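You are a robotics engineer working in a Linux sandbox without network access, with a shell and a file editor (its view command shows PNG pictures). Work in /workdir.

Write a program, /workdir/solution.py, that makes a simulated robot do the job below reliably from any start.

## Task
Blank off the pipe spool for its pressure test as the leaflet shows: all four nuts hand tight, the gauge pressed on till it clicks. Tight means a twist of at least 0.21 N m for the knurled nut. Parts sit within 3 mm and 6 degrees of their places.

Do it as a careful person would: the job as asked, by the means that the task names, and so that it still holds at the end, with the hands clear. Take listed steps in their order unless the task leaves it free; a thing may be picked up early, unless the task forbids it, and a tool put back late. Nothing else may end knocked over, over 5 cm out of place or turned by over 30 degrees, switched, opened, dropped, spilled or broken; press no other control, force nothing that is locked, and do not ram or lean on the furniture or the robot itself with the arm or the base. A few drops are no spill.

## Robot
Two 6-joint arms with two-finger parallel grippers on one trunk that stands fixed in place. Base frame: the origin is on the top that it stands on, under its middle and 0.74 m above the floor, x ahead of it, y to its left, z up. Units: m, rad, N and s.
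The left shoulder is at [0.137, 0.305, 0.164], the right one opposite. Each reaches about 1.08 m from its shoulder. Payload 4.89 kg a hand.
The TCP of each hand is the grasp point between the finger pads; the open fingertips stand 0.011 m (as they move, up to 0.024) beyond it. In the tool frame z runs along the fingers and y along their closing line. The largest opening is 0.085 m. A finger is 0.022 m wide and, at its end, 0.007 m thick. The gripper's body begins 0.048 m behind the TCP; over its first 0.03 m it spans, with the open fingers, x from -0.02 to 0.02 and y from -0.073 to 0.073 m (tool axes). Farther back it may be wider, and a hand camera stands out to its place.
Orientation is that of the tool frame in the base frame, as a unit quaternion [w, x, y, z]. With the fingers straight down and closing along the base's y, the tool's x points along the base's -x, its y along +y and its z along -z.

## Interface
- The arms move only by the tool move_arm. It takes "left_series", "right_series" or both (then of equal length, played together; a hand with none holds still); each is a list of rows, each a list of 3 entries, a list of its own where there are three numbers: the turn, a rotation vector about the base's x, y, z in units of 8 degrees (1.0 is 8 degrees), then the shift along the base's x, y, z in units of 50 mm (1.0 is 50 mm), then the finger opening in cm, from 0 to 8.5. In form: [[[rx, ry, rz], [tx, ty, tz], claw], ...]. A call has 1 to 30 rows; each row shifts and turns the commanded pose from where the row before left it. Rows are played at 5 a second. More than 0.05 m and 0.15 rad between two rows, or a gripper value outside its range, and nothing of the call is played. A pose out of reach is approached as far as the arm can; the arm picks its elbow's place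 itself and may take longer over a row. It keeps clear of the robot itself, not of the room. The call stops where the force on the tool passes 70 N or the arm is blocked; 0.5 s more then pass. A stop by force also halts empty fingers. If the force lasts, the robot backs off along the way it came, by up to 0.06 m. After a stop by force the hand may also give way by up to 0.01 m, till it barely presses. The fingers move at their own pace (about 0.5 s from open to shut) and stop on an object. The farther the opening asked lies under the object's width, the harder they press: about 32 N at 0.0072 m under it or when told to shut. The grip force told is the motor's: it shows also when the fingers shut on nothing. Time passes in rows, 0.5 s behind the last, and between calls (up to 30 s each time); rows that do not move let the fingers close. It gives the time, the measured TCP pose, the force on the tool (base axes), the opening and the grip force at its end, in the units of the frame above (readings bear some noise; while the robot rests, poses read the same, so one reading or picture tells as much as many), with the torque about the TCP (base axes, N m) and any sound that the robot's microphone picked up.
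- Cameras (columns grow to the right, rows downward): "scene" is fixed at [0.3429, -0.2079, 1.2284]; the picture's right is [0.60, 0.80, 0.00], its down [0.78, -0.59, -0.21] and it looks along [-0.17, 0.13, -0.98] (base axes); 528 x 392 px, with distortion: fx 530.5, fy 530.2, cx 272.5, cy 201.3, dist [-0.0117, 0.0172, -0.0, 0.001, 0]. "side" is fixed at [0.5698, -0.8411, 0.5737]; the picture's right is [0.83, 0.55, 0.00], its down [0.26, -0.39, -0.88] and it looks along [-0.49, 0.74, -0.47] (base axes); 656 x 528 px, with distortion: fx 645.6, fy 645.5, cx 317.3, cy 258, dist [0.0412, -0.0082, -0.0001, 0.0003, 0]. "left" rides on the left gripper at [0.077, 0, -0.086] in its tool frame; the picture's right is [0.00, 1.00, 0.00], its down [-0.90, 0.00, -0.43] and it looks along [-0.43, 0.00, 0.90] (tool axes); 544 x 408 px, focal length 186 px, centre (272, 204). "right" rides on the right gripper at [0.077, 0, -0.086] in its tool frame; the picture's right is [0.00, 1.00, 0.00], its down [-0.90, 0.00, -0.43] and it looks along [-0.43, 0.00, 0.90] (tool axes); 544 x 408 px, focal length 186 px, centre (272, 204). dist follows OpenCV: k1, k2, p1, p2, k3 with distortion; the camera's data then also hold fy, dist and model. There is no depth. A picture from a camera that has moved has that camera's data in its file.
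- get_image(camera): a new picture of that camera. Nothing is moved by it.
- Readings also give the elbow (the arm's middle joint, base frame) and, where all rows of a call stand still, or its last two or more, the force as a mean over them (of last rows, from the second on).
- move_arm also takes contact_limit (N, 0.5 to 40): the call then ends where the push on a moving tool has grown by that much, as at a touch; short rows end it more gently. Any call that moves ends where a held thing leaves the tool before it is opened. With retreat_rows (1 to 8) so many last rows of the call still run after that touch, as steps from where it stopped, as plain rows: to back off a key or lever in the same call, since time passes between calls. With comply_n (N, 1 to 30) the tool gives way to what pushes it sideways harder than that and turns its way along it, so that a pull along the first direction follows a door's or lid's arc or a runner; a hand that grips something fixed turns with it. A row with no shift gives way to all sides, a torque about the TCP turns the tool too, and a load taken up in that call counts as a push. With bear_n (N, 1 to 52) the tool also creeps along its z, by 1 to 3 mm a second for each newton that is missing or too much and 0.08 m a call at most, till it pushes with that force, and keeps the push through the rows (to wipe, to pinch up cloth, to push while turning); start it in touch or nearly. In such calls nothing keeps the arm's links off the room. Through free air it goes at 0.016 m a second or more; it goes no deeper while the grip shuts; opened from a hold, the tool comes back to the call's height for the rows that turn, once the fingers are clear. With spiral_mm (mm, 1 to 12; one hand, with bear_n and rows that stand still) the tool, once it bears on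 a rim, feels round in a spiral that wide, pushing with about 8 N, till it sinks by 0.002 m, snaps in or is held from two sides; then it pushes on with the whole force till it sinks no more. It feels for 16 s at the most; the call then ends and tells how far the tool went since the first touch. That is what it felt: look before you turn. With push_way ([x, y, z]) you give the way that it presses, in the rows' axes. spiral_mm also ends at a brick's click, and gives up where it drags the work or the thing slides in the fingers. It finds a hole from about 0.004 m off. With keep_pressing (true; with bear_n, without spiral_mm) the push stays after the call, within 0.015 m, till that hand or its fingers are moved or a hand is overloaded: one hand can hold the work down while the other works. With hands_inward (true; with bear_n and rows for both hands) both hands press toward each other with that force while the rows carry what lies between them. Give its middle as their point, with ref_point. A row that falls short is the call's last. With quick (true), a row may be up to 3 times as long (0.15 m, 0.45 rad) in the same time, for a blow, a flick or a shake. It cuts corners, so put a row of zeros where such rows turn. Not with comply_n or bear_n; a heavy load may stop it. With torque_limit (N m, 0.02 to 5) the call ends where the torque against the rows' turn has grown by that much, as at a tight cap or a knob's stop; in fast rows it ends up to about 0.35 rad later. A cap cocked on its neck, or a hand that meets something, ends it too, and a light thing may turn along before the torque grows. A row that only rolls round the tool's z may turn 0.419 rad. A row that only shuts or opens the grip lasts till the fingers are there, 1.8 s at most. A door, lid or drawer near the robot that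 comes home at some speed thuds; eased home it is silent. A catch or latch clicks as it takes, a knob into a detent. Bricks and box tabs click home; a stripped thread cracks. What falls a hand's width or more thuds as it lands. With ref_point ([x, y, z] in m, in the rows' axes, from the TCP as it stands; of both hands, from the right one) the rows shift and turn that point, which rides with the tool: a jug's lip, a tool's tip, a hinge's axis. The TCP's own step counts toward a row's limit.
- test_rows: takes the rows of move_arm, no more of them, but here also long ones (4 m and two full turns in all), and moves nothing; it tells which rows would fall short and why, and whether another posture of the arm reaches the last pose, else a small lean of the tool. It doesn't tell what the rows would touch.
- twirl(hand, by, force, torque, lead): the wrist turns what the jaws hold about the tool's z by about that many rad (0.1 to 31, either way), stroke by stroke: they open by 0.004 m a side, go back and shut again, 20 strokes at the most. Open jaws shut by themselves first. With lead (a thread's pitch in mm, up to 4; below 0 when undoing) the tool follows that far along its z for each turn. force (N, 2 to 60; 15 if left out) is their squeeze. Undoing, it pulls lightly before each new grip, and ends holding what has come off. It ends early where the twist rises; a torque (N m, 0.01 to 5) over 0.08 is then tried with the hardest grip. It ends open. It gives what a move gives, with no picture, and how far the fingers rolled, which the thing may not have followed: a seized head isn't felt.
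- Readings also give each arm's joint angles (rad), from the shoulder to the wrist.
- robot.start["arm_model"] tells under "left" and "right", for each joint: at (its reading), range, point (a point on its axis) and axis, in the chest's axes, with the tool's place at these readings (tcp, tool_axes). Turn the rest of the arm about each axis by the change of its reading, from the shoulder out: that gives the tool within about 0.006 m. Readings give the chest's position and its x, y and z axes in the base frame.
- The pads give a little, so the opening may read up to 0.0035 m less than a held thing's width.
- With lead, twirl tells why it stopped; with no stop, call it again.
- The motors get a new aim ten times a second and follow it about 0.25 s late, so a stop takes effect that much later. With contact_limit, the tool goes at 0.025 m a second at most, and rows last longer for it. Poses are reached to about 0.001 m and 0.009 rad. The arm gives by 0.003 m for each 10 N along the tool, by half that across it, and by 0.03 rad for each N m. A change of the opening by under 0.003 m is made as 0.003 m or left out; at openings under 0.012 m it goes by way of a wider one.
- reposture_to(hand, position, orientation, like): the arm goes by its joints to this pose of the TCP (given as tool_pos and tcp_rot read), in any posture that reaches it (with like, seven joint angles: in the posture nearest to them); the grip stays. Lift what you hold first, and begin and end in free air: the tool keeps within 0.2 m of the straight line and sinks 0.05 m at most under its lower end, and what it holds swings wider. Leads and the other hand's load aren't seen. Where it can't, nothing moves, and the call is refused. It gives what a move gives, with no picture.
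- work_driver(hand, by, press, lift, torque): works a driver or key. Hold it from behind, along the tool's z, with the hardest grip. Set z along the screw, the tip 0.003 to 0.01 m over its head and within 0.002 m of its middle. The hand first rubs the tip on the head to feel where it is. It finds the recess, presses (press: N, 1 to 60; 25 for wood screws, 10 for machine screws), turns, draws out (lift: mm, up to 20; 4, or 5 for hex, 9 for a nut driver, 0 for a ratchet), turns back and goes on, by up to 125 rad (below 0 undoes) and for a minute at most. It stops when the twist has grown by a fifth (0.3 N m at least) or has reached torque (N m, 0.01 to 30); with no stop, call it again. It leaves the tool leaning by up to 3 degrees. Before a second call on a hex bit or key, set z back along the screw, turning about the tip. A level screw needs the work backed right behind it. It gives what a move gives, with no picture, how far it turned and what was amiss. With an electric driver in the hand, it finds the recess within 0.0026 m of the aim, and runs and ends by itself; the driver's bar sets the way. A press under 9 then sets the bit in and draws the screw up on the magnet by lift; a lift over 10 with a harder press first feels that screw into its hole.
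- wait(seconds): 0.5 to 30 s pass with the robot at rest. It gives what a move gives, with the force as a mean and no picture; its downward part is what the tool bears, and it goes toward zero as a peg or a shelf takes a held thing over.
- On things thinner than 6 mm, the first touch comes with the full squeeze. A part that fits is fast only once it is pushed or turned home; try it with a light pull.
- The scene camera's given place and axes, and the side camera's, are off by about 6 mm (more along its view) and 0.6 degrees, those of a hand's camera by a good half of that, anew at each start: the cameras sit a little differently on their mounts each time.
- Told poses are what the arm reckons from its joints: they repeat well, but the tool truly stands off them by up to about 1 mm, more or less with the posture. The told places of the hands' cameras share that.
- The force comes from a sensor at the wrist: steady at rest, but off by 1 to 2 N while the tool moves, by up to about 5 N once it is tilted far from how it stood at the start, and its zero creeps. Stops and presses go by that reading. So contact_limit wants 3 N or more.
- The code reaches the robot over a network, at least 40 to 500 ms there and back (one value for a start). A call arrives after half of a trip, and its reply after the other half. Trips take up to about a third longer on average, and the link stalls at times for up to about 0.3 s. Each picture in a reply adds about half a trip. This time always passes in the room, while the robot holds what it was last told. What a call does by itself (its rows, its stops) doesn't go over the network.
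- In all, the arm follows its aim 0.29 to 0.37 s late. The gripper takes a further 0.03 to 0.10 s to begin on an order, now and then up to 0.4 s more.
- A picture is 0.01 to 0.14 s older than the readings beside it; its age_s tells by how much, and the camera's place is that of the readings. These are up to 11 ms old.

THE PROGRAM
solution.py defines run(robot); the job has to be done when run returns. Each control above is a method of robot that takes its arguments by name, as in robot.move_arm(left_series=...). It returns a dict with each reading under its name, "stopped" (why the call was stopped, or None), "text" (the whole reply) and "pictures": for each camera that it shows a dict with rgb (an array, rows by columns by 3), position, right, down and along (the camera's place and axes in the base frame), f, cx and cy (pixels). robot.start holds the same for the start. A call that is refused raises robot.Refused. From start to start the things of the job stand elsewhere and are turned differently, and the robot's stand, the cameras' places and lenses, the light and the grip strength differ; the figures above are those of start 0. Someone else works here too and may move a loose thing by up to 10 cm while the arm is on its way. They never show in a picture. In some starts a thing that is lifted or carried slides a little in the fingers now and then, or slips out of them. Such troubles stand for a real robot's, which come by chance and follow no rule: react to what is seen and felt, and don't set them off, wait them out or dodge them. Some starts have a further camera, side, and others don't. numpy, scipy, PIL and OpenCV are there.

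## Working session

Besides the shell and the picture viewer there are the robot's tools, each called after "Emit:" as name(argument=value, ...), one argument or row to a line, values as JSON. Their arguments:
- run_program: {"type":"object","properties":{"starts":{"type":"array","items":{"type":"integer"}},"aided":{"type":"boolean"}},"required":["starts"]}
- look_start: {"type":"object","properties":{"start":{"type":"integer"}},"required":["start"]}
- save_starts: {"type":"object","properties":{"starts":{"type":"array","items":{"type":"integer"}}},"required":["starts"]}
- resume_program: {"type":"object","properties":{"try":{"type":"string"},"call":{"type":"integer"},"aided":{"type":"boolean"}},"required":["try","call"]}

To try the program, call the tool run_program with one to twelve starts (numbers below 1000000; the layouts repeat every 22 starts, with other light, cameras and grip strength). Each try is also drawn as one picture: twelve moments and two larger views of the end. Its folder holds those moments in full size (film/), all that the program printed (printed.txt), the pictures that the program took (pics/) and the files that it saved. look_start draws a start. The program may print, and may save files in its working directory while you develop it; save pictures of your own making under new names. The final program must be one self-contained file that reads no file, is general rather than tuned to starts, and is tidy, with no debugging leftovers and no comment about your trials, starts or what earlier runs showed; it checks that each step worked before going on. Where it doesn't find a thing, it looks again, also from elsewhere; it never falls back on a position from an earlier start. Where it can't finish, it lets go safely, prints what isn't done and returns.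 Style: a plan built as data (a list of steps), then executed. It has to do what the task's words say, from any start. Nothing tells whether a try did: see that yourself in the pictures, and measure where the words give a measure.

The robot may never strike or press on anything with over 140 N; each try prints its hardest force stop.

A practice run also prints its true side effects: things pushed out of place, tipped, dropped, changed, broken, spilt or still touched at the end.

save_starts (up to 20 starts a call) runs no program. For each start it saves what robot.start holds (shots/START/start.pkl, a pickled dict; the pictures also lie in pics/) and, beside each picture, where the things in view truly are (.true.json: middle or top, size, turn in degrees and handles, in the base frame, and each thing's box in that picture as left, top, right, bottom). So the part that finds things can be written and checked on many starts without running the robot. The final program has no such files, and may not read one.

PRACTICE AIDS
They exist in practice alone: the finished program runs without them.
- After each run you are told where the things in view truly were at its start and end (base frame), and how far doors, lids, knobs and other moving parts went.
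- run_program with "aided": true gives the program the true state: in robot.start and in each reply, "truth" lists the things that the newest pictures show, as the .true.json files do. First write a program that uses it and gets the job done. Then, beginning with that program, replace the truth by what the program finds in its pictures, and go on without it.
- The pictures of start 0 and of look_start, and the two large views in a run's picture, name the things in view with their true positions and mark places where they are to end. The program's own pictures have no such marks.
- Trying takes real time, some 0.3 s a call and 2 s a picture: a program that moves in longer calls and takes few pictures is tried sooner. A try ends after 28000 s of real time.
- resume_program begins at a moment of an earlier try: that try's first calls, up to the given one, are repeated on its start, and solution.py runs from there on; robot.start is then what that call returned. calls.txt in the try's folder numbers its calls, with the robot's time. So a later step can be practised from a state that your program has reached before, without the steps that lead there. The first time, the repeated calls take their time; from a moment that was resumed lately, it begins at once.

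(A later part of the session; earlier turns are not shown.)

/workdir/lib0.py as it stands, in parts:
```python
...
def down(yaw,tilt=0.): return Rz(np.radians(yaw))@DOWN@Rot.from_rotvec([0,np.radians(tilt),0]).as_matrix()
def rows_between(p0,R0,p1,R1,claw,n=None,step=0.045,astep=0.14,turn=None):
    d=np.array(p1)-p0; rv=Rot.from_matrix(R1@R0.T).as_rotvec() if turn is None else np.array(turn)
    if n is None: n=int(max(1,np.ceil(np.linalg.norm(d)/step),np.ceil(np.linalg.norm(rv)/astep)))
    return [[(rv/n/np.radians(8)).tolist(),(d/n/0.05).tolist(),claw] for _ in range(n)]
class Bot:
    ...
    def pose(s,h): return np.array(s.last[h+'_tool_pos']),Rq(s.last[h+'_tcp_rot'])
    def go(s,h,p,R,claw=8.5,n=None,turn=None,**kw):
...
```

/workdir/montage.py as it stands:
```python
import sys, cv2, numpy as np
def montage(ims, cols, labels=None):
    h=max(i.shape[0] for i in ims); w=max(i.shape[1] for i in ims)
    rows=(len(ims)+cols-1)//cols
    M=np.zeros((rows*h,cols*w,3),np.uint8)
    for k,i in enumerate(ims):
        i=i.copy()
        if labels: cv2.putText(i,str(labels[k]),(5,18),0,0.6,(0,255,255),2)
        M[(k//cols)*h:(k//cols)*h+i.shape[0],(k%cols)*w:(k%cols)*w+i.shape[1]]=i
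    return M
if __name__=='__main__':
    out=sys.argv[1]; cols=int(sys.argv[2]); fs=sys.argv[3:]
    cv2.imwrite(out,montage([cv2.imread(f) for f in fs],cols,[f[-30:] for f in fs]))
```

Emit:
run_program(
  starts=[0],
  aided=true,
)

```text
start 0: the program ran to its end; ended at 3 s after 29 calls; force stops 0; side effects: none; picture: runs/004_start0/film.png
truly, at the start (base frame, m): fibre gasket middle [0.035, -0.29, 0.018], turned 90.0 degrees; test cover middle [0.206, -0.312, 0.023], turned 111.0 degrees; thick washer middle [0.177, 0.087, 0.021], turned 90.0 degrees; thick washer middle [0.177, 0.149, 0.021], turned 90.0 degrees; thick washer middle [0.177, 0.211, 0.021], turned 90.0 degrees; thick washer middle [0.177, 0.273, 0.021], turned 90.0 degrees; knurled nut middle [0.124, 0.093, 0.02], turned 81.0 degrees; knurled nut middle [0.102, 0.162, 0.02], turned 101.0 degrees; knurled nut middle [0.061, 0.232, 0.02], turned 86.0 degrees; knurled nut middle [0.124, 0.217, 0.02], turned 63.0 degrees; pressure gauge middle [0.051, 0.15, 0.059], turned 90.0 degrees
truly, at the end (base frame, m): fibre gasket middle [0.035, -0.29, 0.018], turned 90.0 degrees; test cover middle [0.206, -0.312, 0.023], turned 111.0 degrees; thick washer middle [0.177, 0.087, 0.021], turned 90.0 degrees; thick washer middle [0.177, 0.149, 0.021], turned 90.0 degrees; thick washer middle [0.177, 0.211, 0.021], turned 90.0 degrees; thick washer middle [0.177, 0.273, 0.021], turned 90.0 degrees; knurled nut middle [0.124, 0.093, 0.02], turned 81.0 degrees; knurled nut middle [0.102, 0.162, 0.02], turned 101.0 degrees; knurled nut middle [0.061, 0.232, 0.02], turned 86.0 degrees; knurled nut middle [0.124, 0.217, 0.02], turned 63.0 degrees; pressure gauge middle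 [0.051, 0.15, 0.059], turned 90.0 degrees
rned by [0.192, -0.192, 0.0] rad about the base axes) 0.38800907135009766
right (0.061, 0.232, 0.03) 90 right hand would fall short: row 2, 3 (row 2: the arm would meet the other arm; short by 0.205 m and 0.0 rad; no clear posture reaches the last pose from here; it does with the tool turned by [0.192, -0.192, 0.0] rad about the base axes) 0.3380248546600342
right (0.061, 0.232, 0.03) 170 right hand would fall short: row 2, 3 (row 2: the arm would meet the other arm; short by 0.205 m and 0.0 rad; no clear posture reaches the last pose from here) 0.38135266304016113
right (0.051, 0.15, 0.09) -90 {'stopped': None, 'text': 'every row is in reach', 'every row is in reach': '', 'truth': [{'name': 'fibre gasket', 'centre': [0.035, -0.29, 0.018], 'size': [0.086, 0.086, 0.003], 'yaw': 90.0, 'tilt': 0, 'foot_top_z': [0.016, 0.019]}, {'name': 'test cover', 'centre': [0.206, -0.312, 0.023], 'size': [0.13, 0.13, 0.046], 'yaw': 111.0, 'tilt': 0, 'foot_top_z': [0.0, 0.046]}, {'name': 'thick washer', 'centre': [0.177, 0.087, 0.021], 'size': [0.03, 0.03, 0.005], 'yaw': 90.0, 'tilt': 0, 'foot_top_z': [0.018, 0.023]}, {'name': 'thick washer', 'centre': [0.177, 0.149, 0.021], 'size': [0.03, 0.03, 0.005], 'yaw': 90.0, 'tilt': 0, 'foot_top_z': [0.018, 0.023]}, {'name': 'thick washer', 'centre': [0.177, 0.211, 0.021], 'size': [0.03, 0.03, 0.005], 'yaw': 90.0, 'tilt': 0, 'foot_top_z': [0.018, 0.023]}, {'name': 'thick washer', 'centre': [0.177, 0.273, 0.021], 'size': [0.03, 0.03, 0.005], 'yaw': 90.0, 'tilt': 0, 'foot_top_z': [0.018, 0.023]}, {'name': 'knurled nut', 'centre': [0.124, 0.093, 0.02], 'size': [0.03, 0.03, 0.024], 'yaw': 81.0, 'tilt': 0, 'foot_top_z': [0.008, 0.032]}, {'name': 'knurled nut', 'centre': [0.102, 0.162, 0.02], 'size': [0.03, 0.03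, 0.024], 'yaw': 101.0, 'tilt': 0, 'foot_top_z': [0.008, 0.032]}, {'name': 'knurled nut', 'centre': [0.061, 0.232, 0.02], 'size': [0.03, 0.03, 0.024], 'yaw': 86.0, 'tilt': 0, 'foot_top_z': [0.008, 0.032]}, {'name': 'knurled nut', 'centre': [0.124, 0.217, 0.02], 'size': [0.03, 0.03, 0.024], 'yaw': 63.0, 'tilt': 0, 'foot_top_z': [0.008, 0.032]}, {'name': 'pressure gauge', 'centre': [0.051, 0.15, 0.059], 'size': [0.063, 0.028, 0.102], 'yaw': 90.0, 'tilt': 0, 'foot_top_z': [0.008, 0.111]}], 'pictures': {}} 0.12346935272216797
right (0.051, 0.15, 0.09) 0 every row is in reach 0.11031794548034668
right (0.051, 0.15, 0.09) 90 every row is in reach 0.12419915199279785
right (0.051, 0.15, 0.09) 170 every row is in reach 0.17976093292236328
```

```bash
cd /workdir; ls runs/004_start0 runs/004_start0/*/; cut -c1-330 runs/004_start0/printed.txt; head -3 runs/004_start0/calls.txt | cut -c1-300
```

```text
runs/004_start0:
calls.txt
film
film.png
pics
printed.txt
solution.py

runs/004_start0/film/:
00_0s.png
01_0s.png
02_0s.png
03_0s.png
04_0s.png
05_0s.png
06_3s.png
07_3s.png
08_3s.png
09_3s.png
10_3s.png
11_3s.png

runs/004_start0/pics/:
000_left.json
000_left.png
000_right.json
000_right.png
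000_scene.json
000_scene.png
000_side.json
000_side.png
['Refused', 'start']
clock: 0.9
left_tool_pos: [0.5429, 0.5817, 0.3943]
left_tcp_rot: [0.0, 0.0, 1.0, 0.001]
left_ft_force: [-0.3, 0.8, 1.2]
left_ft_torque: [-0.11, -0.03, -0.03]
left_finger_gap: 0.0853
left_grip_force: 0.0
left_joint angles: [-0.588, 0.005, 0.0, 1.445, 1.45, 1.571, -0.588]
left_elbow: [0.0659, 0.4151, 0.589]
right_tool_pos: [0.3844, 0.0559, 0.3197]
right_tcp_rot: [0.0, 0.0, 1.0, 0.0]
right_ft_force: [0.1, 0.2, -0.1]
right_ft_torque: [-0.02, 0.02, 0.0]
right_finger_gap: 0.0853
right_grip_force: 0.0
right_joint angles: [0.738, 0.162, 0.0, 1.464, 1.627, 1.571, 0.738]
right_elbow: [0.106, -0.3691, 0.583]
left joints allow a turn about the tool's z of: [2.443, -3.491]
chest position: [0.0, -0.0, 0.1639]
chest axes: [[1.0, 0.0, 0.0], [0.0, 1.0, 0.0], [0.0, 0.0, 1.0]]
dict_keys(['stopped', 'text', 'clock', 'left_tool_pos', 'left_tcp_rot', 'left_ft_force', 'left_ft_torque', 'left_finger_gap', 'left_grip_force', 'left_joint angles', 'left_elbow', 'right_tool_pos', 'right_tcp_rot', 'right_ft_force', 'right_ft_torque', 'right_finger_gap', 'right_grip_force', 'right_joint angles', 'right_elbow', "
left (0.035, -0.256, 0.03) -90 {'stopped': None, 'text': 'left hand would fall short: row 1, 2, 3 (row 1: the arm would meet the other arm; short by 0.389 m and 0.698 rad; no clear posture reaches the last pose from here; it does with the tool turned by [-0.367, 0.367, 0.0] rad about the base axes)', 'left hand would fall short'
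left (0.035, -0.256, 0.03) 0 left hand would fall short: row 1, 2, 3 (row 1: the arm would meet the other arm; short by 0.389 m and 0.0 rad; no clear posture reaches the last pose from here; it does with the tool turned by [-0.367, 0.367, 0.0] rad about the base axes) 1.110288143157959
left (0.035, -0.256, 0.03) 90 left hand would fall short: row 1, 2, 3 (row 1: the arm would meet the other arm; short by 0.389 m and 0.698 rad; no clear posture reaches the last pose from here; it does with the tool turned by [-0.367, 0.367, 0.0] rad about the base axes) 1.0288584232330322
left (0.035, -0.256, 0.03) 170 left hand would fall short: row 1, 2, 3 (row 1: the arm would meet the other arm; short by 0.389 m and 1.344 rad; no clear posture reaches the last pose from here; it does with the tool turned by [-0.297, 0.436, 0.0] rad about the base axes) 0.4754350185394287
left (0.206, -0.312, 0.03) -90 {'stopped': None, 'text': 'left hand would fall short: row 1, 2, 3 (row 1: the arm would meet the other arm; short by 0.441 m and 0.768 rad; another posture of the arm reaches the last pose)', 'left hand would fall short': 'row 1, 2, 3 (row 1: the arm would meet the other arm; short by 0.441 m and 
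left (0.206, -0.312, 0.03) 0 left hand would fall short: row 1, 2, 3 (row 1: the arm would meet the other arm; short by 0.441 m and 0.0 rad; another posture of the arm reaches the last pose) 0.70304274559021
left (0.206, -0.312, 0.03) 90 left hand would fall short: row 1, 2, 3 (row 1: the arm would meet the other arm; short by 0.441 m and 0.768 rad; another posture of the arm reaches the last pose) 0.7416856288909912
left (0.206, -0.312, 0.03) 170 left hand would fall short: row 1, 2, 3 (row 1: the arm would meet the other arm; short by 0.442 m and 1.431 rad; another posture of the arm reaches the last pose) 0.5917854309082031
left (0.12, -0.07, 0.1) -90 {'stopped': None, 'text': 'left hand would fall short: row 1, 2, 3 (row 1: the arm would meet the other arm; short by 0.214 m and 0.489 rad; another posture of the arm reaches the last pose)', 'left hand would fall short': 'row 1, 2, 3 (row 1: the arm would meet the other arm; short by 0.214 m and 0.4
left (0.12, -0.07, 0.1) 0 left hand would fall short: row 1, 2, 3 (row 1: the arm would meet the other arm; short by 0.214 m and 0.0 rad; another posture of the arm reaches the last pose) 0.5034241676330566
left (0.12, -0.07, 0.1) 90 left hand would fall short: row 1, 2, 3 (row 1: the arm would meet the other arm; short by 0.214 m and 0.489 rad; another posture of the arm reaches the last pose) 0.5639653205871582
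left (0.12, -0.07, 0.1) 170 left hand would fall short: row 1, 2, 3 (row 1: the arm would meet the other arm; short by 0.214 m and 0.925 rad; another posture of the arm reaches the last pose) 0.3489062786102295
right (0.12, -0.07, 0.1) -90 {'stopped': None, 'text': 'every row is in reach', 'every row is in reach': '', 'truth': [{'name': 'fibre gasket', 'centre': [0.035, -0.29, 0.018], 'size': [0.086, 0.086, 0.003], 'yaw': 90.0, 'tilt': 0, 'foot_top_z': [0.016, 0.019]}, {'name': 'test cover', 'centre': [0.206, -0.312, 0.023], 'size': [0
right (0.12, -0.07, 0.1) 0 every row is in reach 0.12263917922973633
right (0.12, -0.07, 0.1) 90 every row is in reach 0.1638503074645996
right (0.12, -0.07, 0.1) 170 every row is in reach 0.13225030899047852
right (0.177, 0.273, 0.03) -90 {'stopped': None, 'text': 'right hand would fall short: row 2, 3 (row 2: the arm would meet the other arm; short by 0.107 m and 0.0 rad; no clear posture reaches the last pose from here)', 'right hand would fall short': 'row 2, 3 (row 2: the arm would meet the other arm; short by 0.107 m and 0.0 ra
right (0.177, 0.273, 0.03) 0 right hand would fall short: row 2, 3 (row 2: the arm would meet the other arm; short by 0.107 m and 0.0 rad; no clear posture reaches the last pose from here) 0.2877078056335449
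right (0.177, 0.273, 0.03) 90 right hand would fall short: row 2, 3 (row 2: the arm would meet the other arm; short by 0.107 m and 0.0 rad; no clear posture reaches the last pose from here) 0.2938852310180664
right (0.177, 0.273, 0.03) 170 right hand would fall short: row 2, 3 (row 2: the arm would meet the other arm; short by 0.108 m and 0.0 rad; no clear posture reaches the last pose from here) 0.34796714782714844
right (0.061, 0.232, 0.03) -90 {'stopped': None, 'text': 'right hand would fall short: row 2, 3 (row 2: the arm would meet the other arm; short by 0.205 m and 0.0 rad; no clear posture reaches the last pose from here; it does with the tool turned by [0.192, -0.192, 0.0] rad about the base axes)', 'right hand would fall short': '
right (0.061, 0.232, 0.03) 0 right hand would fall short: row 2, 3 (row 2: the arm would meet the other arm; short by 0.205 m and 0.0 rad; no clear posture reaches the last pose from here; it does with the tool turned by [0.192, -0.192, 0.0] rad about the base axes) 0.38800907135009766
right (0.061, 0.232, 0.03) 90 right hand would fall short: row 2, 3 (row 2: the arm would meet the other arm; short by 0.205 m and 0.0 rad; no clear posture reaches the last pose from here; it does with the tool turned by [0.192, -0.192, 0.0] rad about the base axes) 0.3380248546600342
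right (0.061, 0.232, 0.03) 170 right hand would fall short: row 2, 3 (row 2: the arm would meet the other arm; short by 0.205 m and 0.0 rad; no clear posture reaches the last pose from here) 0.38135266304016113
right (0.051, 0.15, 0.09) -90 {'stopped': None, 'text': 'every row is in reach', 'every row is in reach': '', 'truth': [{'name': 'fibre gasket', 'centre': [0.035, -0.29, 0.018], 'size': [0.086, 0.086, 0.003], 'yaw': 90.0, 'tilt': 0, 'foot_top_z': [0.016, 0.019]}, {'name': 'test cover', 'centre': [0.206, -0.312, 0.023], 'size': [
right (0.051, 0.15, 0.09) 0 every row is in reach 0.11031794548034668
right (0.051, 0.15, 0.09) 90 every row is in reach 0.12419915199279785
right (0.051, 0.15, 0.09) 170 every row is in reach 0.17976093292236328
1 0.9 s move_arm
2 1.0 s test_rows
3 1.1 s test_rows
```

View /workdir/runs/004_start0/film.png

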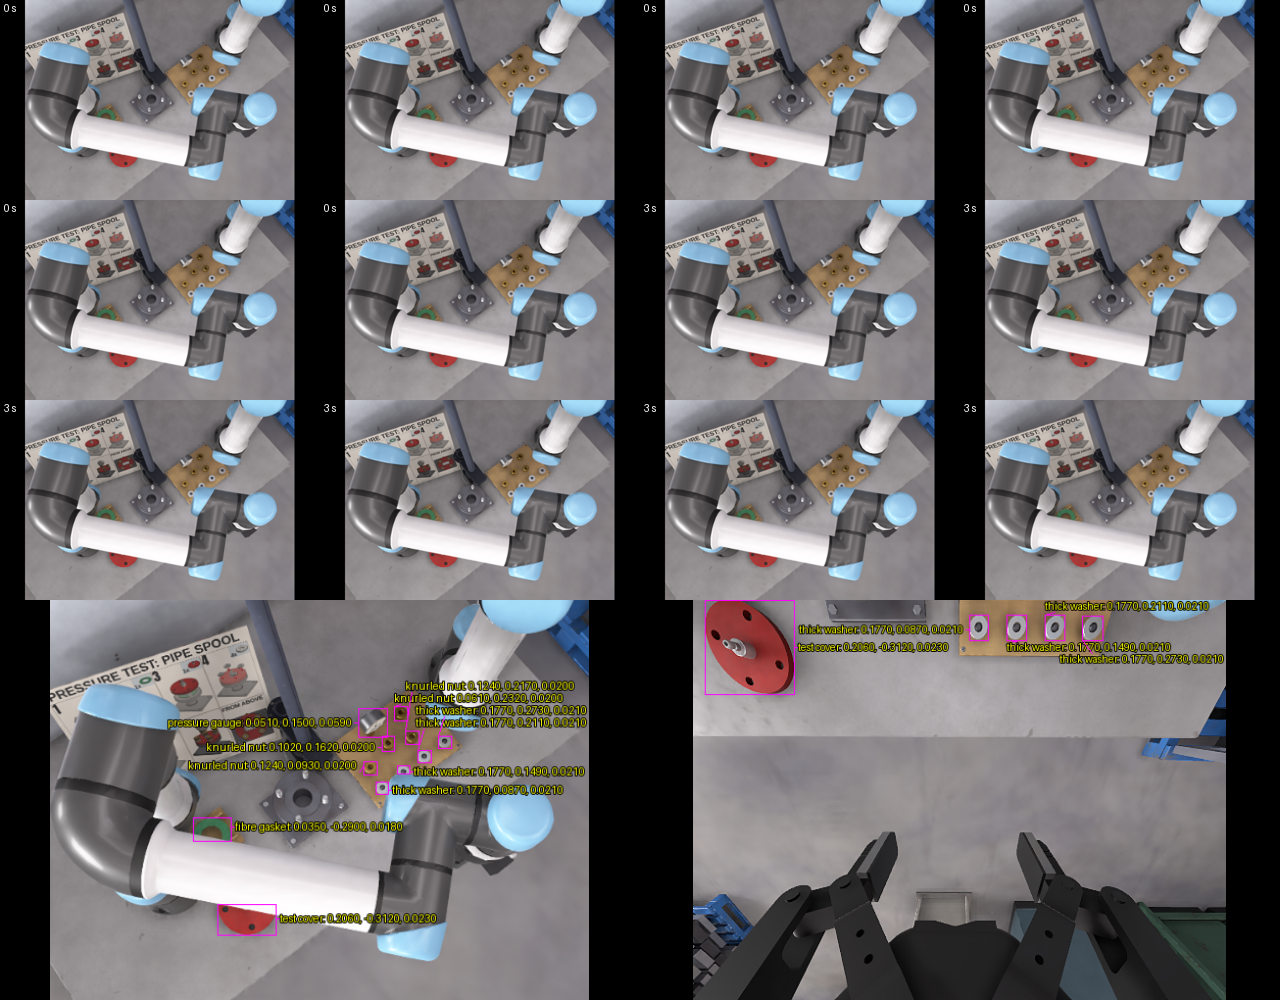

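```bash
cd /workdir; cat > vis0.py <<'E'
import numpy as np, cv2, pickle, json
def st(s): return pickle.load(open(f'shots/{s}/start.pkl','rb'))
def loadpic(path):
    d=json.load(open(path[:-4]+'.json')); d={k:(np.array(v) if isinstance(v,list) else v) for k,v in d.items()}
    d['rgb']=cv2.imread(path)[:,:,::-1].copy(); return d
def camR(p): return np.array([p['right'],p['down'],p['along']],float)
def K(p): return np.array([[p['f'],0,p['cx']],[0,p.get('fy',p['f']),p['cy']],[0,0,1.]])
def proj(p,X):
    X=np.atleast_2d(np.array(X,float)); c=(X-p['position'])@camR(p).T
    return cv2.projectPoints(c,np.zeros(3),np.zeros(3),K(p),np.array(p.get('dist',np.zeros(5)),float))[0][:,0]
def ray(p,uv):
    n=cv2.undistortPoints(np.array(uv,float).reshape(-1,1,2),K(p),np.array(p.get('dist',np.zeros(5)),float))[:,0]
    d=np.c_[n,np.ones(len(n))]@camR(p); return d/np.linalg.norm(d,axis=1)[:,None]
def onz(p,uv,z):
    d=ray(p,uv); return p['position']+d*((z-p['position'][2])/d[:,2])[:,None]
def tri(obs):
    A=np.zeros((3,3));b=np.zeros(3)
    for p,uv in obs:
        d=ray(p,uv)[0];M=np.eye(3)-np.outer(d,d);A+=M;b+=M@p['position']
    return np.linalg.solve(A,b)
def ortho(p,x0,x1,y0,y1,z,res):
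    xs=np.arange(x1,x0,-res);ys=np.arange(y1,y0,-res)
    X,Y=np.meshgrid(xs,ys,indexing='ij')
    uv=proj(p,np.c_[X.ravel(),Y.ravel(),np.full(X.size,z)]).reshape(*X.shape,2).astype(np.float32)
    return cv2.remap(p['rgb'],uv[...,0],uv[...,1],cv2.INTER_CUBIC)
E
python3 - <<'E'
from vis0 import *
from montage import montage
ims=[];l=[]
for s in range(22):
    p=st(s)['pictures']['side']; print(s,p['position'],p['along'])
    im=p['rgb'][:,:,::-1].copy()
    for z in np.arange(0,1.01,0.1):
        for x in (-0.2,-0.1,0,0.1):
            u=proj(p,[x,0,z])[0]; cv2.circle(im,tuple(int(round(a)) for a in u),2,(0,0,255) if x==0 else (0,255,255),-1)
    ims.append(im)
sel=[5,2,9,12,13,20]
cv2.imwrite('v/a.png',montage([ims[s] for s in sel],3,sel))
E
```

```text
0 [ 0.5698 -0.8411  0.5737] [-0.4875  0.7379 -0.4666]
1 [0.0649 0.8745 0.5701] [ 0.0945 -0.8932 -0.4395]
2 [ 0.699  -0.6781  0.5163] [-0.5434  0.7143 -0.441 ]
3 [1.07   1.4729 0.5501] [-0.492  -0.8361 -0.2426]
4 [ 0.7748 -0.7199  0.5533] [-0.5496  0.7013 -0.454 ]
5 [-0.6781  1.4955  1.6013] [ 0.3629 -0.6867 -0.6299]
6 [ 0.743  -0.705   0.3751] [-0.5719  0.7838 -0.2419]
7 [ 0.9454 -0.9003  0.6102] [-0.5653  0.7411 -0.3623]
8 [-0.489  -0.7862  0.3792] [ 0.7389  0.6408 -0.2085]
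9 [0.4145 0.8344 0.532 ] [-0.2706 -0.8596 -0.4334]
10 [0.1952 1.1478 0.7466] [-0.0584 -0.8672 -0.4945]
11 [-0.5577  0.6581  0.952 ] [ 0.573  -0.5334 -0.6223]
12 [-0.8847 -0.8856  0.5073] [ 0.7964  0.5558 -0.2383]
13 [0.5968 0.7102 0.5715] [-0.4996 -0.6962 -0.5156]
14 [ 0.9717 -0.4981  0.5825] [-0.6685  0.5826 -0.4622]
15 [0.3627 0.8656 0.4234] [-0.2047 -0.9248 -0.3208]
16 [ 0.9372 -0.5245  0.4569] [-0.7125  0.6205 -0.3277]
17 [-0.9499 -0.5998  0.6094] [ 0.847   0.4182 -0.3283]
18 [0.1218 1.2122 0.6697] [ 0.0032 -0.907  -0.4211]
19 [ 0.1743 -0.87    0.6004] [-0.0468  0.8593 -0.5093]
20 [0.5288 0.8301 0.4578] [-0.3976 -0.8502 -0.3451]
21 [-0.5081  0.4036  1.2625] [ 0.4747 -0.3969 -0.7856]
```

View /workdir/v/a.png

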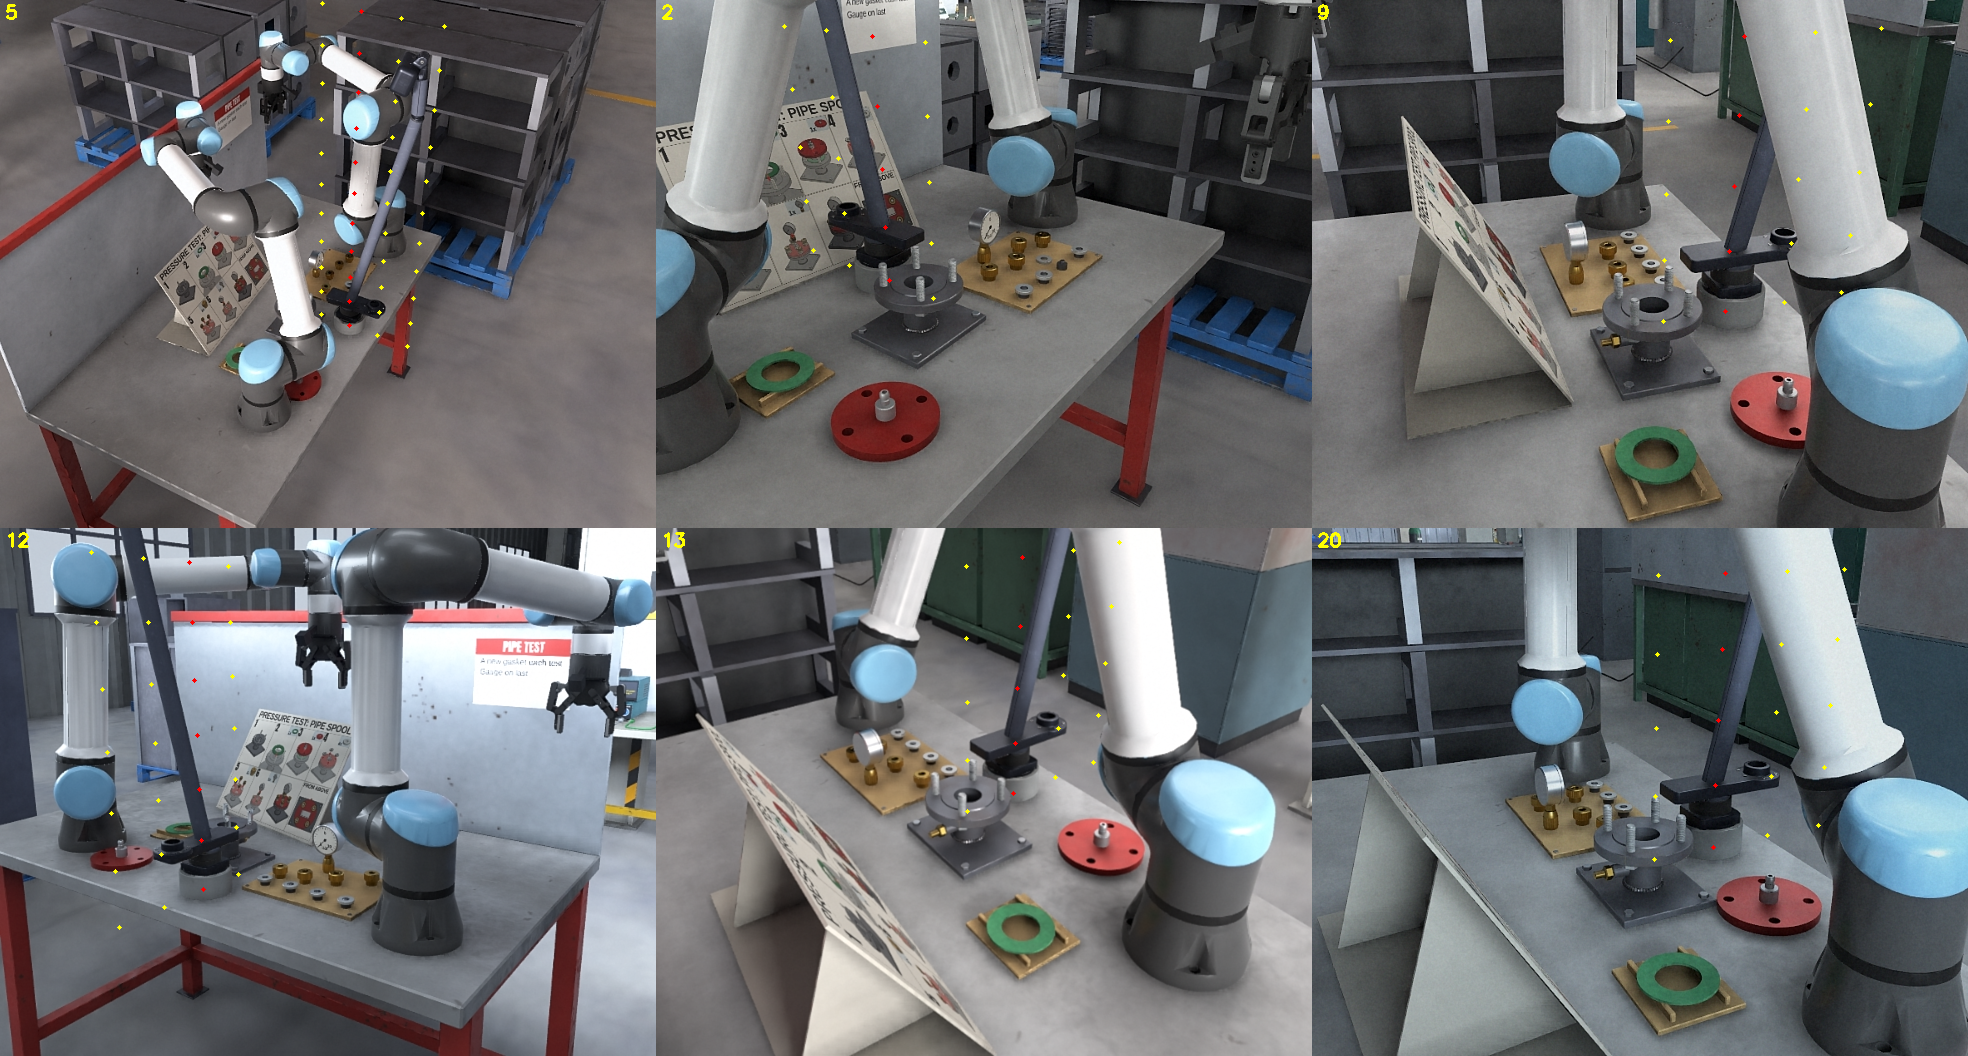

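```bash
cd /workdir; cat > kin0.py <<'E'
class Kin:
    def __init__(s,start,h):
        m=start['arm_model'][h]; c=np.array([0,0,start['chest position'][2]])
        s.i=[0,1,3,4,5,6]
        s.at=np.array(m['at'])[s.i]; s.pt=np.array(m['point'])[s.i]+c; s.ax=np.array(m['axis'])[s.i]
        s.ax/=np.linalg.norm(s.ax,axis=1)[:,None]
        s.tcp=np.array(m['tcp'])+c; s.R=np.array(m['tool_axes']).T; s.rng=np.array(m['range'])[s.i]
    def fk(s,q):
        R=np.eye(3);t=np.zeros(3);P=[];A=[]
        for k in range(6):
            P.append(R@s.pt[k]+t);A.append(R@s.ax[k])
            Rk=Rot.from_rotvec(s.ax[k]*(q[k]-s.at[k])).as_matrix()
            t=t+R@(s.pt[k]-Rk@s.pt[k]);R=R@Rk
        return R@s.tcp+t,R@s.R,np.array(P),np.array(A)
    def ik(s,p,R,q):
        q=np.array(q,float)
        for _ in range(60):
            p0,R0,P,A=s.fk(q)
            e=np.r_[p-p0,Rot.from_matrix(R@R0.T).as_rotvec()]
            if np.abs(e).max()<1e-5: return q
            J=np.r_[np.cross(A,p0-P).T,A.T]
            d=np.linalg.solve(J.T@J+1e-5*np.eye(6),J.T@e); q+=d*min(1,0.4/np.abs(d).max())
def joints(b,h): return np.array(b.last[h+'_joint angles'])[[0,1,3,4,5,6]]
def goq(b,h,qs,claw=8.5):
    k=b.k[h];q0=joints(b,h);p0,R0=b.pose(h);rows=[]
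    for q1 in qs:
        q1=np.array(q1,float)
        n=int(np.ceil(np.abs(q1-q0).max()/0.06))+1
        for t in np.arange(1,n+1)/n:
            p,R,_,_=k.fk(q0+(q1-q0)*t); rows+=rows_between(p0,R0,p,R,claw); p0,R0=p,R
        q0=q1
    for i in range(0,len(rows),30):
        b.last=b.r.move_arm(**{h+'_series':rows[i:i+30]})
    print('goq',h,np.round(joints(b,h)-q0,3),b.last['stopped'],b.last['clock'],b.last['text'].split('chest pos')[0].split('\n')[17:])
def qdown(j1,j2,j3,j6): return [j1,j2,j3,j2+j3,np.pi/2,j6]
def park(b,h):
    q=joints(b,h)
    goq(b,h,[qdown(q[0],0,0.8,q[5]),qdown(-2.4,0,0.7,0)])
def unpark(b,h):
    goq(b,h,[qdown(0,0,0.8,0),qdown(0.6,0,1.2,0.6)])
def snap(b,cam,name):
    r=b.r.get_image(camera=cam); p=r['pictures'][cam]
    d=dict(p); d['read']={k:v for k,v in r.items() if k not in('pictures',)}
    pickle.dump(d,open(name+'.pkl','wb')); return p
def test(b,h,pts):
    p0,R0=b.pose(h);rows=[]
    for p,R in pts:
        rows+=rows_between(p0,R0,p,R,8.5,n=1);p0,R0=np.array(p),R
    return b.r.test_rows(**{h+'_series':rows})['text']
E
cat > e.py <<'E'
def run(robot):
    b=Bot(robot); b.k={h:Kin(robot.start,h) for h in ('left','right')}
    T=robot.start['truth']
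    g=[t for t in T if 'gasket' in t['name']][0]['centre']; sg=np.sign(g[1])
    for h,o in (('left','right'),('right','left')):
        park(b,o)
        if h=='right': unpark(b,h)
        else:
            q=joints(b,h); goq(b,h,[qdown(q[0],0,1.2,q[5]),qdown(0.6,0,1.2,0.6)])
        m=-1 if h=='left' else 1
        b.go(h,(0.3,0,0.38),down(90*m))
        snap(b,h,h+'_over'); snap(b,'scene',h+'_scene')
        if 'side' in robot.start['pictures']: snap(b,'side',h+'_side')
        for t in T:
            if 'leaf' in t['name']: continue
            x,y,z=t['centre']; z=0.09 if 'gauge' in t['name'] else 0.035
            res=[]
            for yaw in (0,90*m,170*m):
                r=test(b,h,[((0.25,y*0.7,0.25),down(90*m)),((x,y,0.16),down(yaw)),((x,y,z),down(yaw))])
                res.append('ok' if r.startswith('every') else r.split('short: ')[1][:80])
            print(h,t['name'],t['centre'],res)
E
cat lib0.py kin0.py e.py > solution.py
```

```text
(no output)
```

Emit:
run_program(
  starts=[0,13],
  aided=true,
)

```text
start 0: the program ran to its end; ended at 62 s after 83 calls; force stops 0; side effects: none; picture: runs/005_start0/film.png
truly, at the start (base frame, m): fibre gasket middle [0.035, -0.29, 0.018], turned 90.0 degrees; test cover middle [0.206, -0.312, 0.023], turned 111.0 degrees; thick washer middle [0.177, 0.087, 0.021], turned 90.0 degrees; thick washer middle [0.177, 0.149, 0.021], turned 90.0 degrees; thick washer middle [0.177, 0.211, 0.021], turned 90.0 degrees; thick washer middle [0.177, 0.273, 0.021], turned 90.0 degrees; knurled nut middle [0.124, 0.093, 0.02], turned 81.0 degrees; knurled nut middle [0.102, 0.162, 0.02], turned 101.0 degrees; knurled nut middle [0.061, 0.232, 0.02], turned 86.0 degrees; knurled nut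 middle [0.124, 0.217, 0.02], turned 63.0 degrees; pressure gauge middle [0.051, 0.15, 0.059], turned 90.0 degrees
truly, at the end (base frame, m): fibre gasket middle [0.035, -0.29, 0.018], turned 90.0 degrees; test cover middle [0.206, -0.312, 0.023], turned 111.0 degrees; thick washer middle [0.177, 0.087, 0.021], turned 90.0 degrees; thick washer middle [0.177, 0.149, 0.021], turned 90.0 degrees; thick washer middle [0.177, 0.211, 0.021], turned 90.0 degrees; thick washer middle [0.177, 0.273, 0.021], turned 90.0 degrees; knurled nut middle [0.124, 0.093, 0.02], turned 81.0 degrees; knurled nut middle [0.102, 0.162, 0.02], turned 101.0 degrees; knurled nut middle [0.061, 0.232, 0.02], turned 86.0 degrees; knurled nut middle [0.124, 0.217, 0.02], turned 63.0 degrees; pressure gauge middle [0.051, 0.15, 0.059], turned 90.0 degrees
bot's body; short by 0.117 m and 0.0 rad;", "row 2, 3 (row 2: the arm would meet the robot's body; short by 0.018 m and 0.0 r", "row 3 (row 3: the arm would meet the robot's body; short by 0.092 m and 0.0 rad;"]
left knurled nut [0.124, 0.093, 0.02] ['ok', 'ok', 'ok']
left knurled nut [0.102, 0.162, 0.02] ['ok', 'ok', 'ok']
left knurled nut [0.061, 0.232, 0.02] ["row 3 (row 3: the arm would meet the robot's body; short by 0.116 m and 0.0 rad;", "row 3 (row 3: the arm would meet the robot's body; short by 0.126 m and 0.0 rad;", "row 2, 3 (row 2: the arm would meet the robot's body; short by 0.019 m and 0.122"]
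left knurled nut [0.124, 0.217, 0.02] ["row 3 (row 3: the arm would meet the robot's body; short by 0.027 m and 0.0 rad;", "row 3 (row 3: the arm would meet the robot's body; short by 0.029 m and 0.0 rad;", "row 3 (row 3: the arm would meet the robot's body; short by 0.03 m and 0.0 rad; "]
left pressure gauge [0.051, 0.15, 0.059] ['ok', 'ok', 'ok']
goq left [-0.002  0.003 -0.009 -0.007 -0.002  0.007] None 44.2 ["left joints allow a turn about the tool's z of: [2.967, -2.967]", '']
goq right [ 0.     0.     0.001 -0.001 -0.002  0.002] None 56.0 ["right joints allow a turn about the tool's z of: [2.443, -3.665]", '']
go right [0.3  0.   0.38] err [-0.0003 -0.0002 -0.0007] 0.0049 None [0.771, -0.065, 0.0, 1.552, 1.492, 1.571, -0.803] [0.5, -0.1, 0.2] 59.1
right fibre gasket [0.035, -0.29, 0.018] ["row 2, 3 (row 2: the arm would meet the robot's body; short by 0.086 m and 0.541", "row 2, 3 (row 2: the arm would meet the robot's body; short by 0.121 m and 0.0 r", "row 2, 3 (row 2: the arm would meet the robot's body; short by 0.12 m and 0.681 "]
right test cover [0.206, -0.312, 0.023] ["row 3 (row 3: the arm would meet the robot's body; short by 0.122 m and 0.0 rad;", "row 2, 3 (row 2: the arm would meet the robot's body; short by 0.024 m and 0.0 r", 'row 2, 3 (row 2: joint 6 at its end (1 is at the shoulder); short by 0.006 m and']
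right thick washer [0.177, 0.087, 0.021] ['ok', 'ok', 'ok']
right thick washer [0.177, 0.149, 0.021] ['ok', 'ok', 'ok']
right thick washer [0.177, 0.211, 0.021] ['ok', 'ok', 'ok']
right thick washer [0.177, 0.273, 0.021] ['ok', 'ok', 'ok']
right knurled nut [0.124, 0.093, 0.02] ['ok', 'ok', 'ok']
right knurled nut [0.102, 0.162, 0.02] ['ok', 'ok', 'ok']
right knurled nut [0.061, 0.232, 0.02] ['ok', 'ok', 'ok']
right knurled nut [0.124, 0.217, 0.02] ['ok', 'ok', 'ok']
right pressure gauge [0.051, 0.15, 0.059] ['ok', 'ok', 'ok']

start 13: the program ran to its end; ended at 84 s after 82 calls; force stops 0; side effects: none; picture: runs/005_start13/film.png
truly, at the start (base frame, m): fibre gasket middle [0.22, 0.293, 0.018], turned -92.0 degrees; test cover middle [0.001, 0.221, 0.023], turned -108.0 degrees; thick washer middle [0.073, -0.087, 0.021], turned -90.0 degrees; thick washer middle [0.073, -0.149, 0.021], turned -90.0 degrees; thick washer middle [0.074, -0.212, 0.021], turned -87.0 degrees; thick washer middle [0.073, -0.273, 0.021], turned -90.0 degrees; knurled nut middle [0.13, -0.089, 0.02], turned -95.0 degrees; knurled nut middle [0.141, -0.164, 0.02], turned -95.0 degrees; knurled nut middle [0.186, -0.242, 0.02], turned -73.0 degrees; knurled nut middle [0.133, -0.24, 0.02], turned -88.0 degrees; pressure gauge middle [0.199, -0.15, 0.059], turned -90.0 degrees; leaflet middle [0.432, 0.193, 0.133], turned -93.0 degrees
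truly, at the end (base frame, m): fibre gasket middle [0.22, 0.293, 0.018], turned -92.0 degrees; test cover middle [0.001, 0.221, 0.023], turned -108.0 degrees; thick washer middle [0.073, -0.087, 0.021], turned -90.0 degrees; thick washer middle [0.073, -0.149, 0.021], turned -90.0 degrees; thick washer middle [0.074, -0.212, 0.021], turned -87.0 degrees; thick washer middle [0.073, -0.273, 0.021], turned -90.0 degrees; knurled nut middle [0.13, -0.089, 0.02], turned -95.0 degrees; knurled nut middle [0.141, -0.164, 0.02], turned -95.0 degrees; knurled nut middle [0.186, -0.242, 0.02], turned -73.0 degrees; knurled nut middle [0.133, -0.24, 0.02], turned -88.0 degrees; pressure gauge middle [0.199, -0.15, 0.059], turned -90.0 degrees; leaflet middle [0.432, 0.193, 0.133], turned -93.0 degrees
ck washer [0.073, -0.273, 0.021] ['row 3 (row 3: the arm would meet the other arm; short by 0.104 m and 0.0 rad; no', 'ok', 'row 3 (row 3: the arm would meet the other arm; short by 0.107 m and 0.0 rad; no']
left knurled nut [0.13, -0.089, 0.02] ['ok', 'ok', 'ok']
left knurled nut [0.141, -0.164, 0.02] ['ok', 'ok', 'ok']
left knurled nut [0.186, -0.242, 0.02] ['ok', 'ok', 'ok']
left knurled nut [0.133, -0.24, 0.02] ['ok', 'ok', 'ok']
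left pressure gauge [0.199, -0.15, 0.059] ['ok', 'ok', 'ok']
goq left [-0.005 -0.002  0.     0.002 -0.005 -0.01 ] None 51.6 ["left joints allow a turn about the tool's z of: [2.967, -2.967]", '']
goq right [ 0.002  0.    -0.001 -0.003  0.003  0.002] None 64.4 ["right joints allow a turn about the tool's z of: [2.443, -3.665]", '']
go right [0.3  0.   0.38] err [0.0004 0.0002 0.    ] 0.0085 None [0.77, -0.058, 0.0, 1.541, 1.478, 1.569, -0.808] [0.4, -0.2, 0.2] 67.9
right fibre gasket [0.22, 0.293, 0.018] ['ok', 'ok', 'ok']
right test cover [0.001, 0.221, 0.023] ['ok', 'ok', 'ok']
right thick washer [0.073, -0.087, 0.021] ['ok', 'ok', 'ok']
right thick washer [0.073, -0.149, 0.021] ['ok', 'ok', 'ok']
right thick washer [0.074, -0.212, 0.021] ["row 3 (row 3: the arm would meet the robot's body; short by 0.03 m and 0.0 rad; ", "row 3 (row 3: the arm would meet the robot's body; short by 0.033 m and 0.0 rad;", "row 3 (row 3: the arm would meet the robot's body; short by 0.033 m and 0.0 rad;"]
right thick washer [0.073, -0.273, 0.021] ["row 2, 3 (row 2: the arm would meet the robot's body; short by 0.033 m and 0.227", "row 2, 3 (row 2: the arm would meet the robot's body; short by 0.078 m and 0.0 r", "row 2, 3 (row 2: the arm would meet the robot's body; short by 0.075 m and 0.489"]
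right knurled nut [0.13, -0.089, 0.02] ['ok', 'ok', 'ok']
right knurled nut [0.141, -0.164, 0.02] ['ok', 'ok', 'ok']
right knurled nut [0.186, -0.242, 0.02] ["row 3 (row 3: the arm would meet the robot's body; short by 0.064 m and 0.0 rad;", "row 3 (row 3: the arm would meet the robot's body; short by 0.026 m and 0.0 rad;", "row 3 (row 3: the arm would meet the robot's body; short by 0.026 m and 0.0 rad;"]
right knurled nut [0.133, -0.24, 0.02] ["row 3 (row 3: the arm would meet the robot's body; short by 0.105 m and 0.0 rad;", "row 2, 3 (row 2: the arm would meet the robot's body; short by 0.009 m and 0.0 r", "row 3 (row 3: the arm would meet the robot's body; short by 0.065 m and 0.0 rad;"]
right pressure gauge [0.199, -0.15, 0.059] ['ok', 'ok', 'ok']
```

```bash
cd /workdir; cut -c1-260 runs/005_start0/printed.txt | head -8;  cut -c1-260 runs/005_start13/printed.txt | head -9; ls runs/005_start0 runs/005_start0/pics; python3 - <<'E'
import pickle,cv2
from montage import montage
ims=[]
for s in (0,13):
    for n in ('left_over','right_over','left_side','right_side'):
        ims.append(pickle.load(open(f'runs/005_start{s}/{n}.pkl','rb'))['rgb'][:,:,::-1])
cv2.imwrite('v/a.png',montage(ims,3))
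E
```

```text
goq right [-0.005 -0.003  0.003  0.    -0.005 -0.002] None 16.0 ["right joints allow a turn about the tool's z of: [2.967, -2.967]", '']
goq left [ 0.004 -0.002  0.003  0.003  0.003  0.004] None 22.1 ["left joints allow a turn about the tool's z of: [3.665, -2.443]", '']
go left [0.3  0.   0.38] err [ 0.0007 -0.0004 -0.0002] 0.0053 None [0.77, -0.058, 0.0, 1.541, 1.48, 1.569, -0.803] [0.1, 0.7, 0.9] 25.2
left fibre gasket [0.035, -0.29, 0.018] ['row 2, 3 (row 2: the arm would meet the other arm; short by 0.021 m and 0.14 rad', 'ok', 'row 2, 3 (row 2: the arm would meet the other arm; short by 0.022 m and 0.122 ra']
left test cover [0.206, -0.312, 0.023] ['ok', 'ok', 'ok']
left thick washer [0.177, 0.087, 0.021] ['ok', 'ok', 'ok']
left thick washer [0.177, 0.149, 0.021] ['ok', 'ok', 'ok']
left thick washer [0.177, 0.211, 0.021] ["row 3 (row 3: the arm would meet the robot's body; short by 0.004 m and 0.0 rad;", "row 3 (row 3: the arm would meet the robot's body; short by 0.005 m and 0.0 rad;", "row 3 (row 3: the arm would meet the robot's body;
goq right [-0.005 -0.003  0.007  0.003 -0.005  0.002] None 12.9 ["right joints allow a turn about the tool's z of: [2.967, -2.967]", '']
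goq left [ 0.    -0.002  0.003  0.001  0.002  0.004] None 16.1 ["left joints allow a turn about the tool's z of: [3.665, -2.443]", '']
go left [0.3  0.   0.38] err [ 0.0002 -0.0003 -0.0002] 0.0047 None [0.77, -0.058, 0.0, 1.541, 1.48, 1.571, -0.801] [-0.2, 0.3, 0.5] 19.6
left fibre gasket [0.22, 0.293, 0.018] ["row 3 (row 3: the arm would meet the robot's body; short by 0.1 m and 0.0 rad; n", "row 3 (row 3: the arm would meet the robot's body; short by 0.125 m and 0.0 rad;", "row 3 (row 3: the arm would meet the robot's body; 
left test cover [0.001, 0.221, 0.023] ["row 3 (row 3: the arm would meet the robot's body; short by 0.102 m and 0.0 rad;", "row 3 (row 3: the arm would meet the robot's body; short by 0.085 m and 0.0 rad;", "row 3 (row 3: the arm would meet the robot's body; s
left thick washer [0.073, -0.087, 0.021] ['ok', 'ok', 'ok']
left thick washer [0.073, -0.149, 0.021] ['ok', 'ok', 'ok']
left thick washer [0.074, -0.212, 0.021] ['ok', 'ok', 'ok']
left thick washer [0.073, -0.273, 0.021] ['row 3 (row 3: the arm would meet the other arm; short by 0.104 m and 0.0 rad; no', 'ok', 'row 3 (row 3: the arm would meet the other arm; short by 0.107 m and 0.0 rad; no']
runs/005_start0:
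calls.txt
film
film.png
left_over.pkl
left_scene.pkl
left_side.pkl
pics
printed.txt
right_over.pkl
right_scene.pkl
right_side.pkl
solution.py

runs/005_start0/pics:
000_left.json
000_left.png
000_right.json
000_right.png
000_scene.json
000_scene.png
000_side.json
000_side.png
009_left.json
009_left.png
010_scene.json
010_scene.png
011_side.json
011_side.png
055_right.json
055_right.png
056_scene.json
056_scene.png
057_side.json
057_side.png
```

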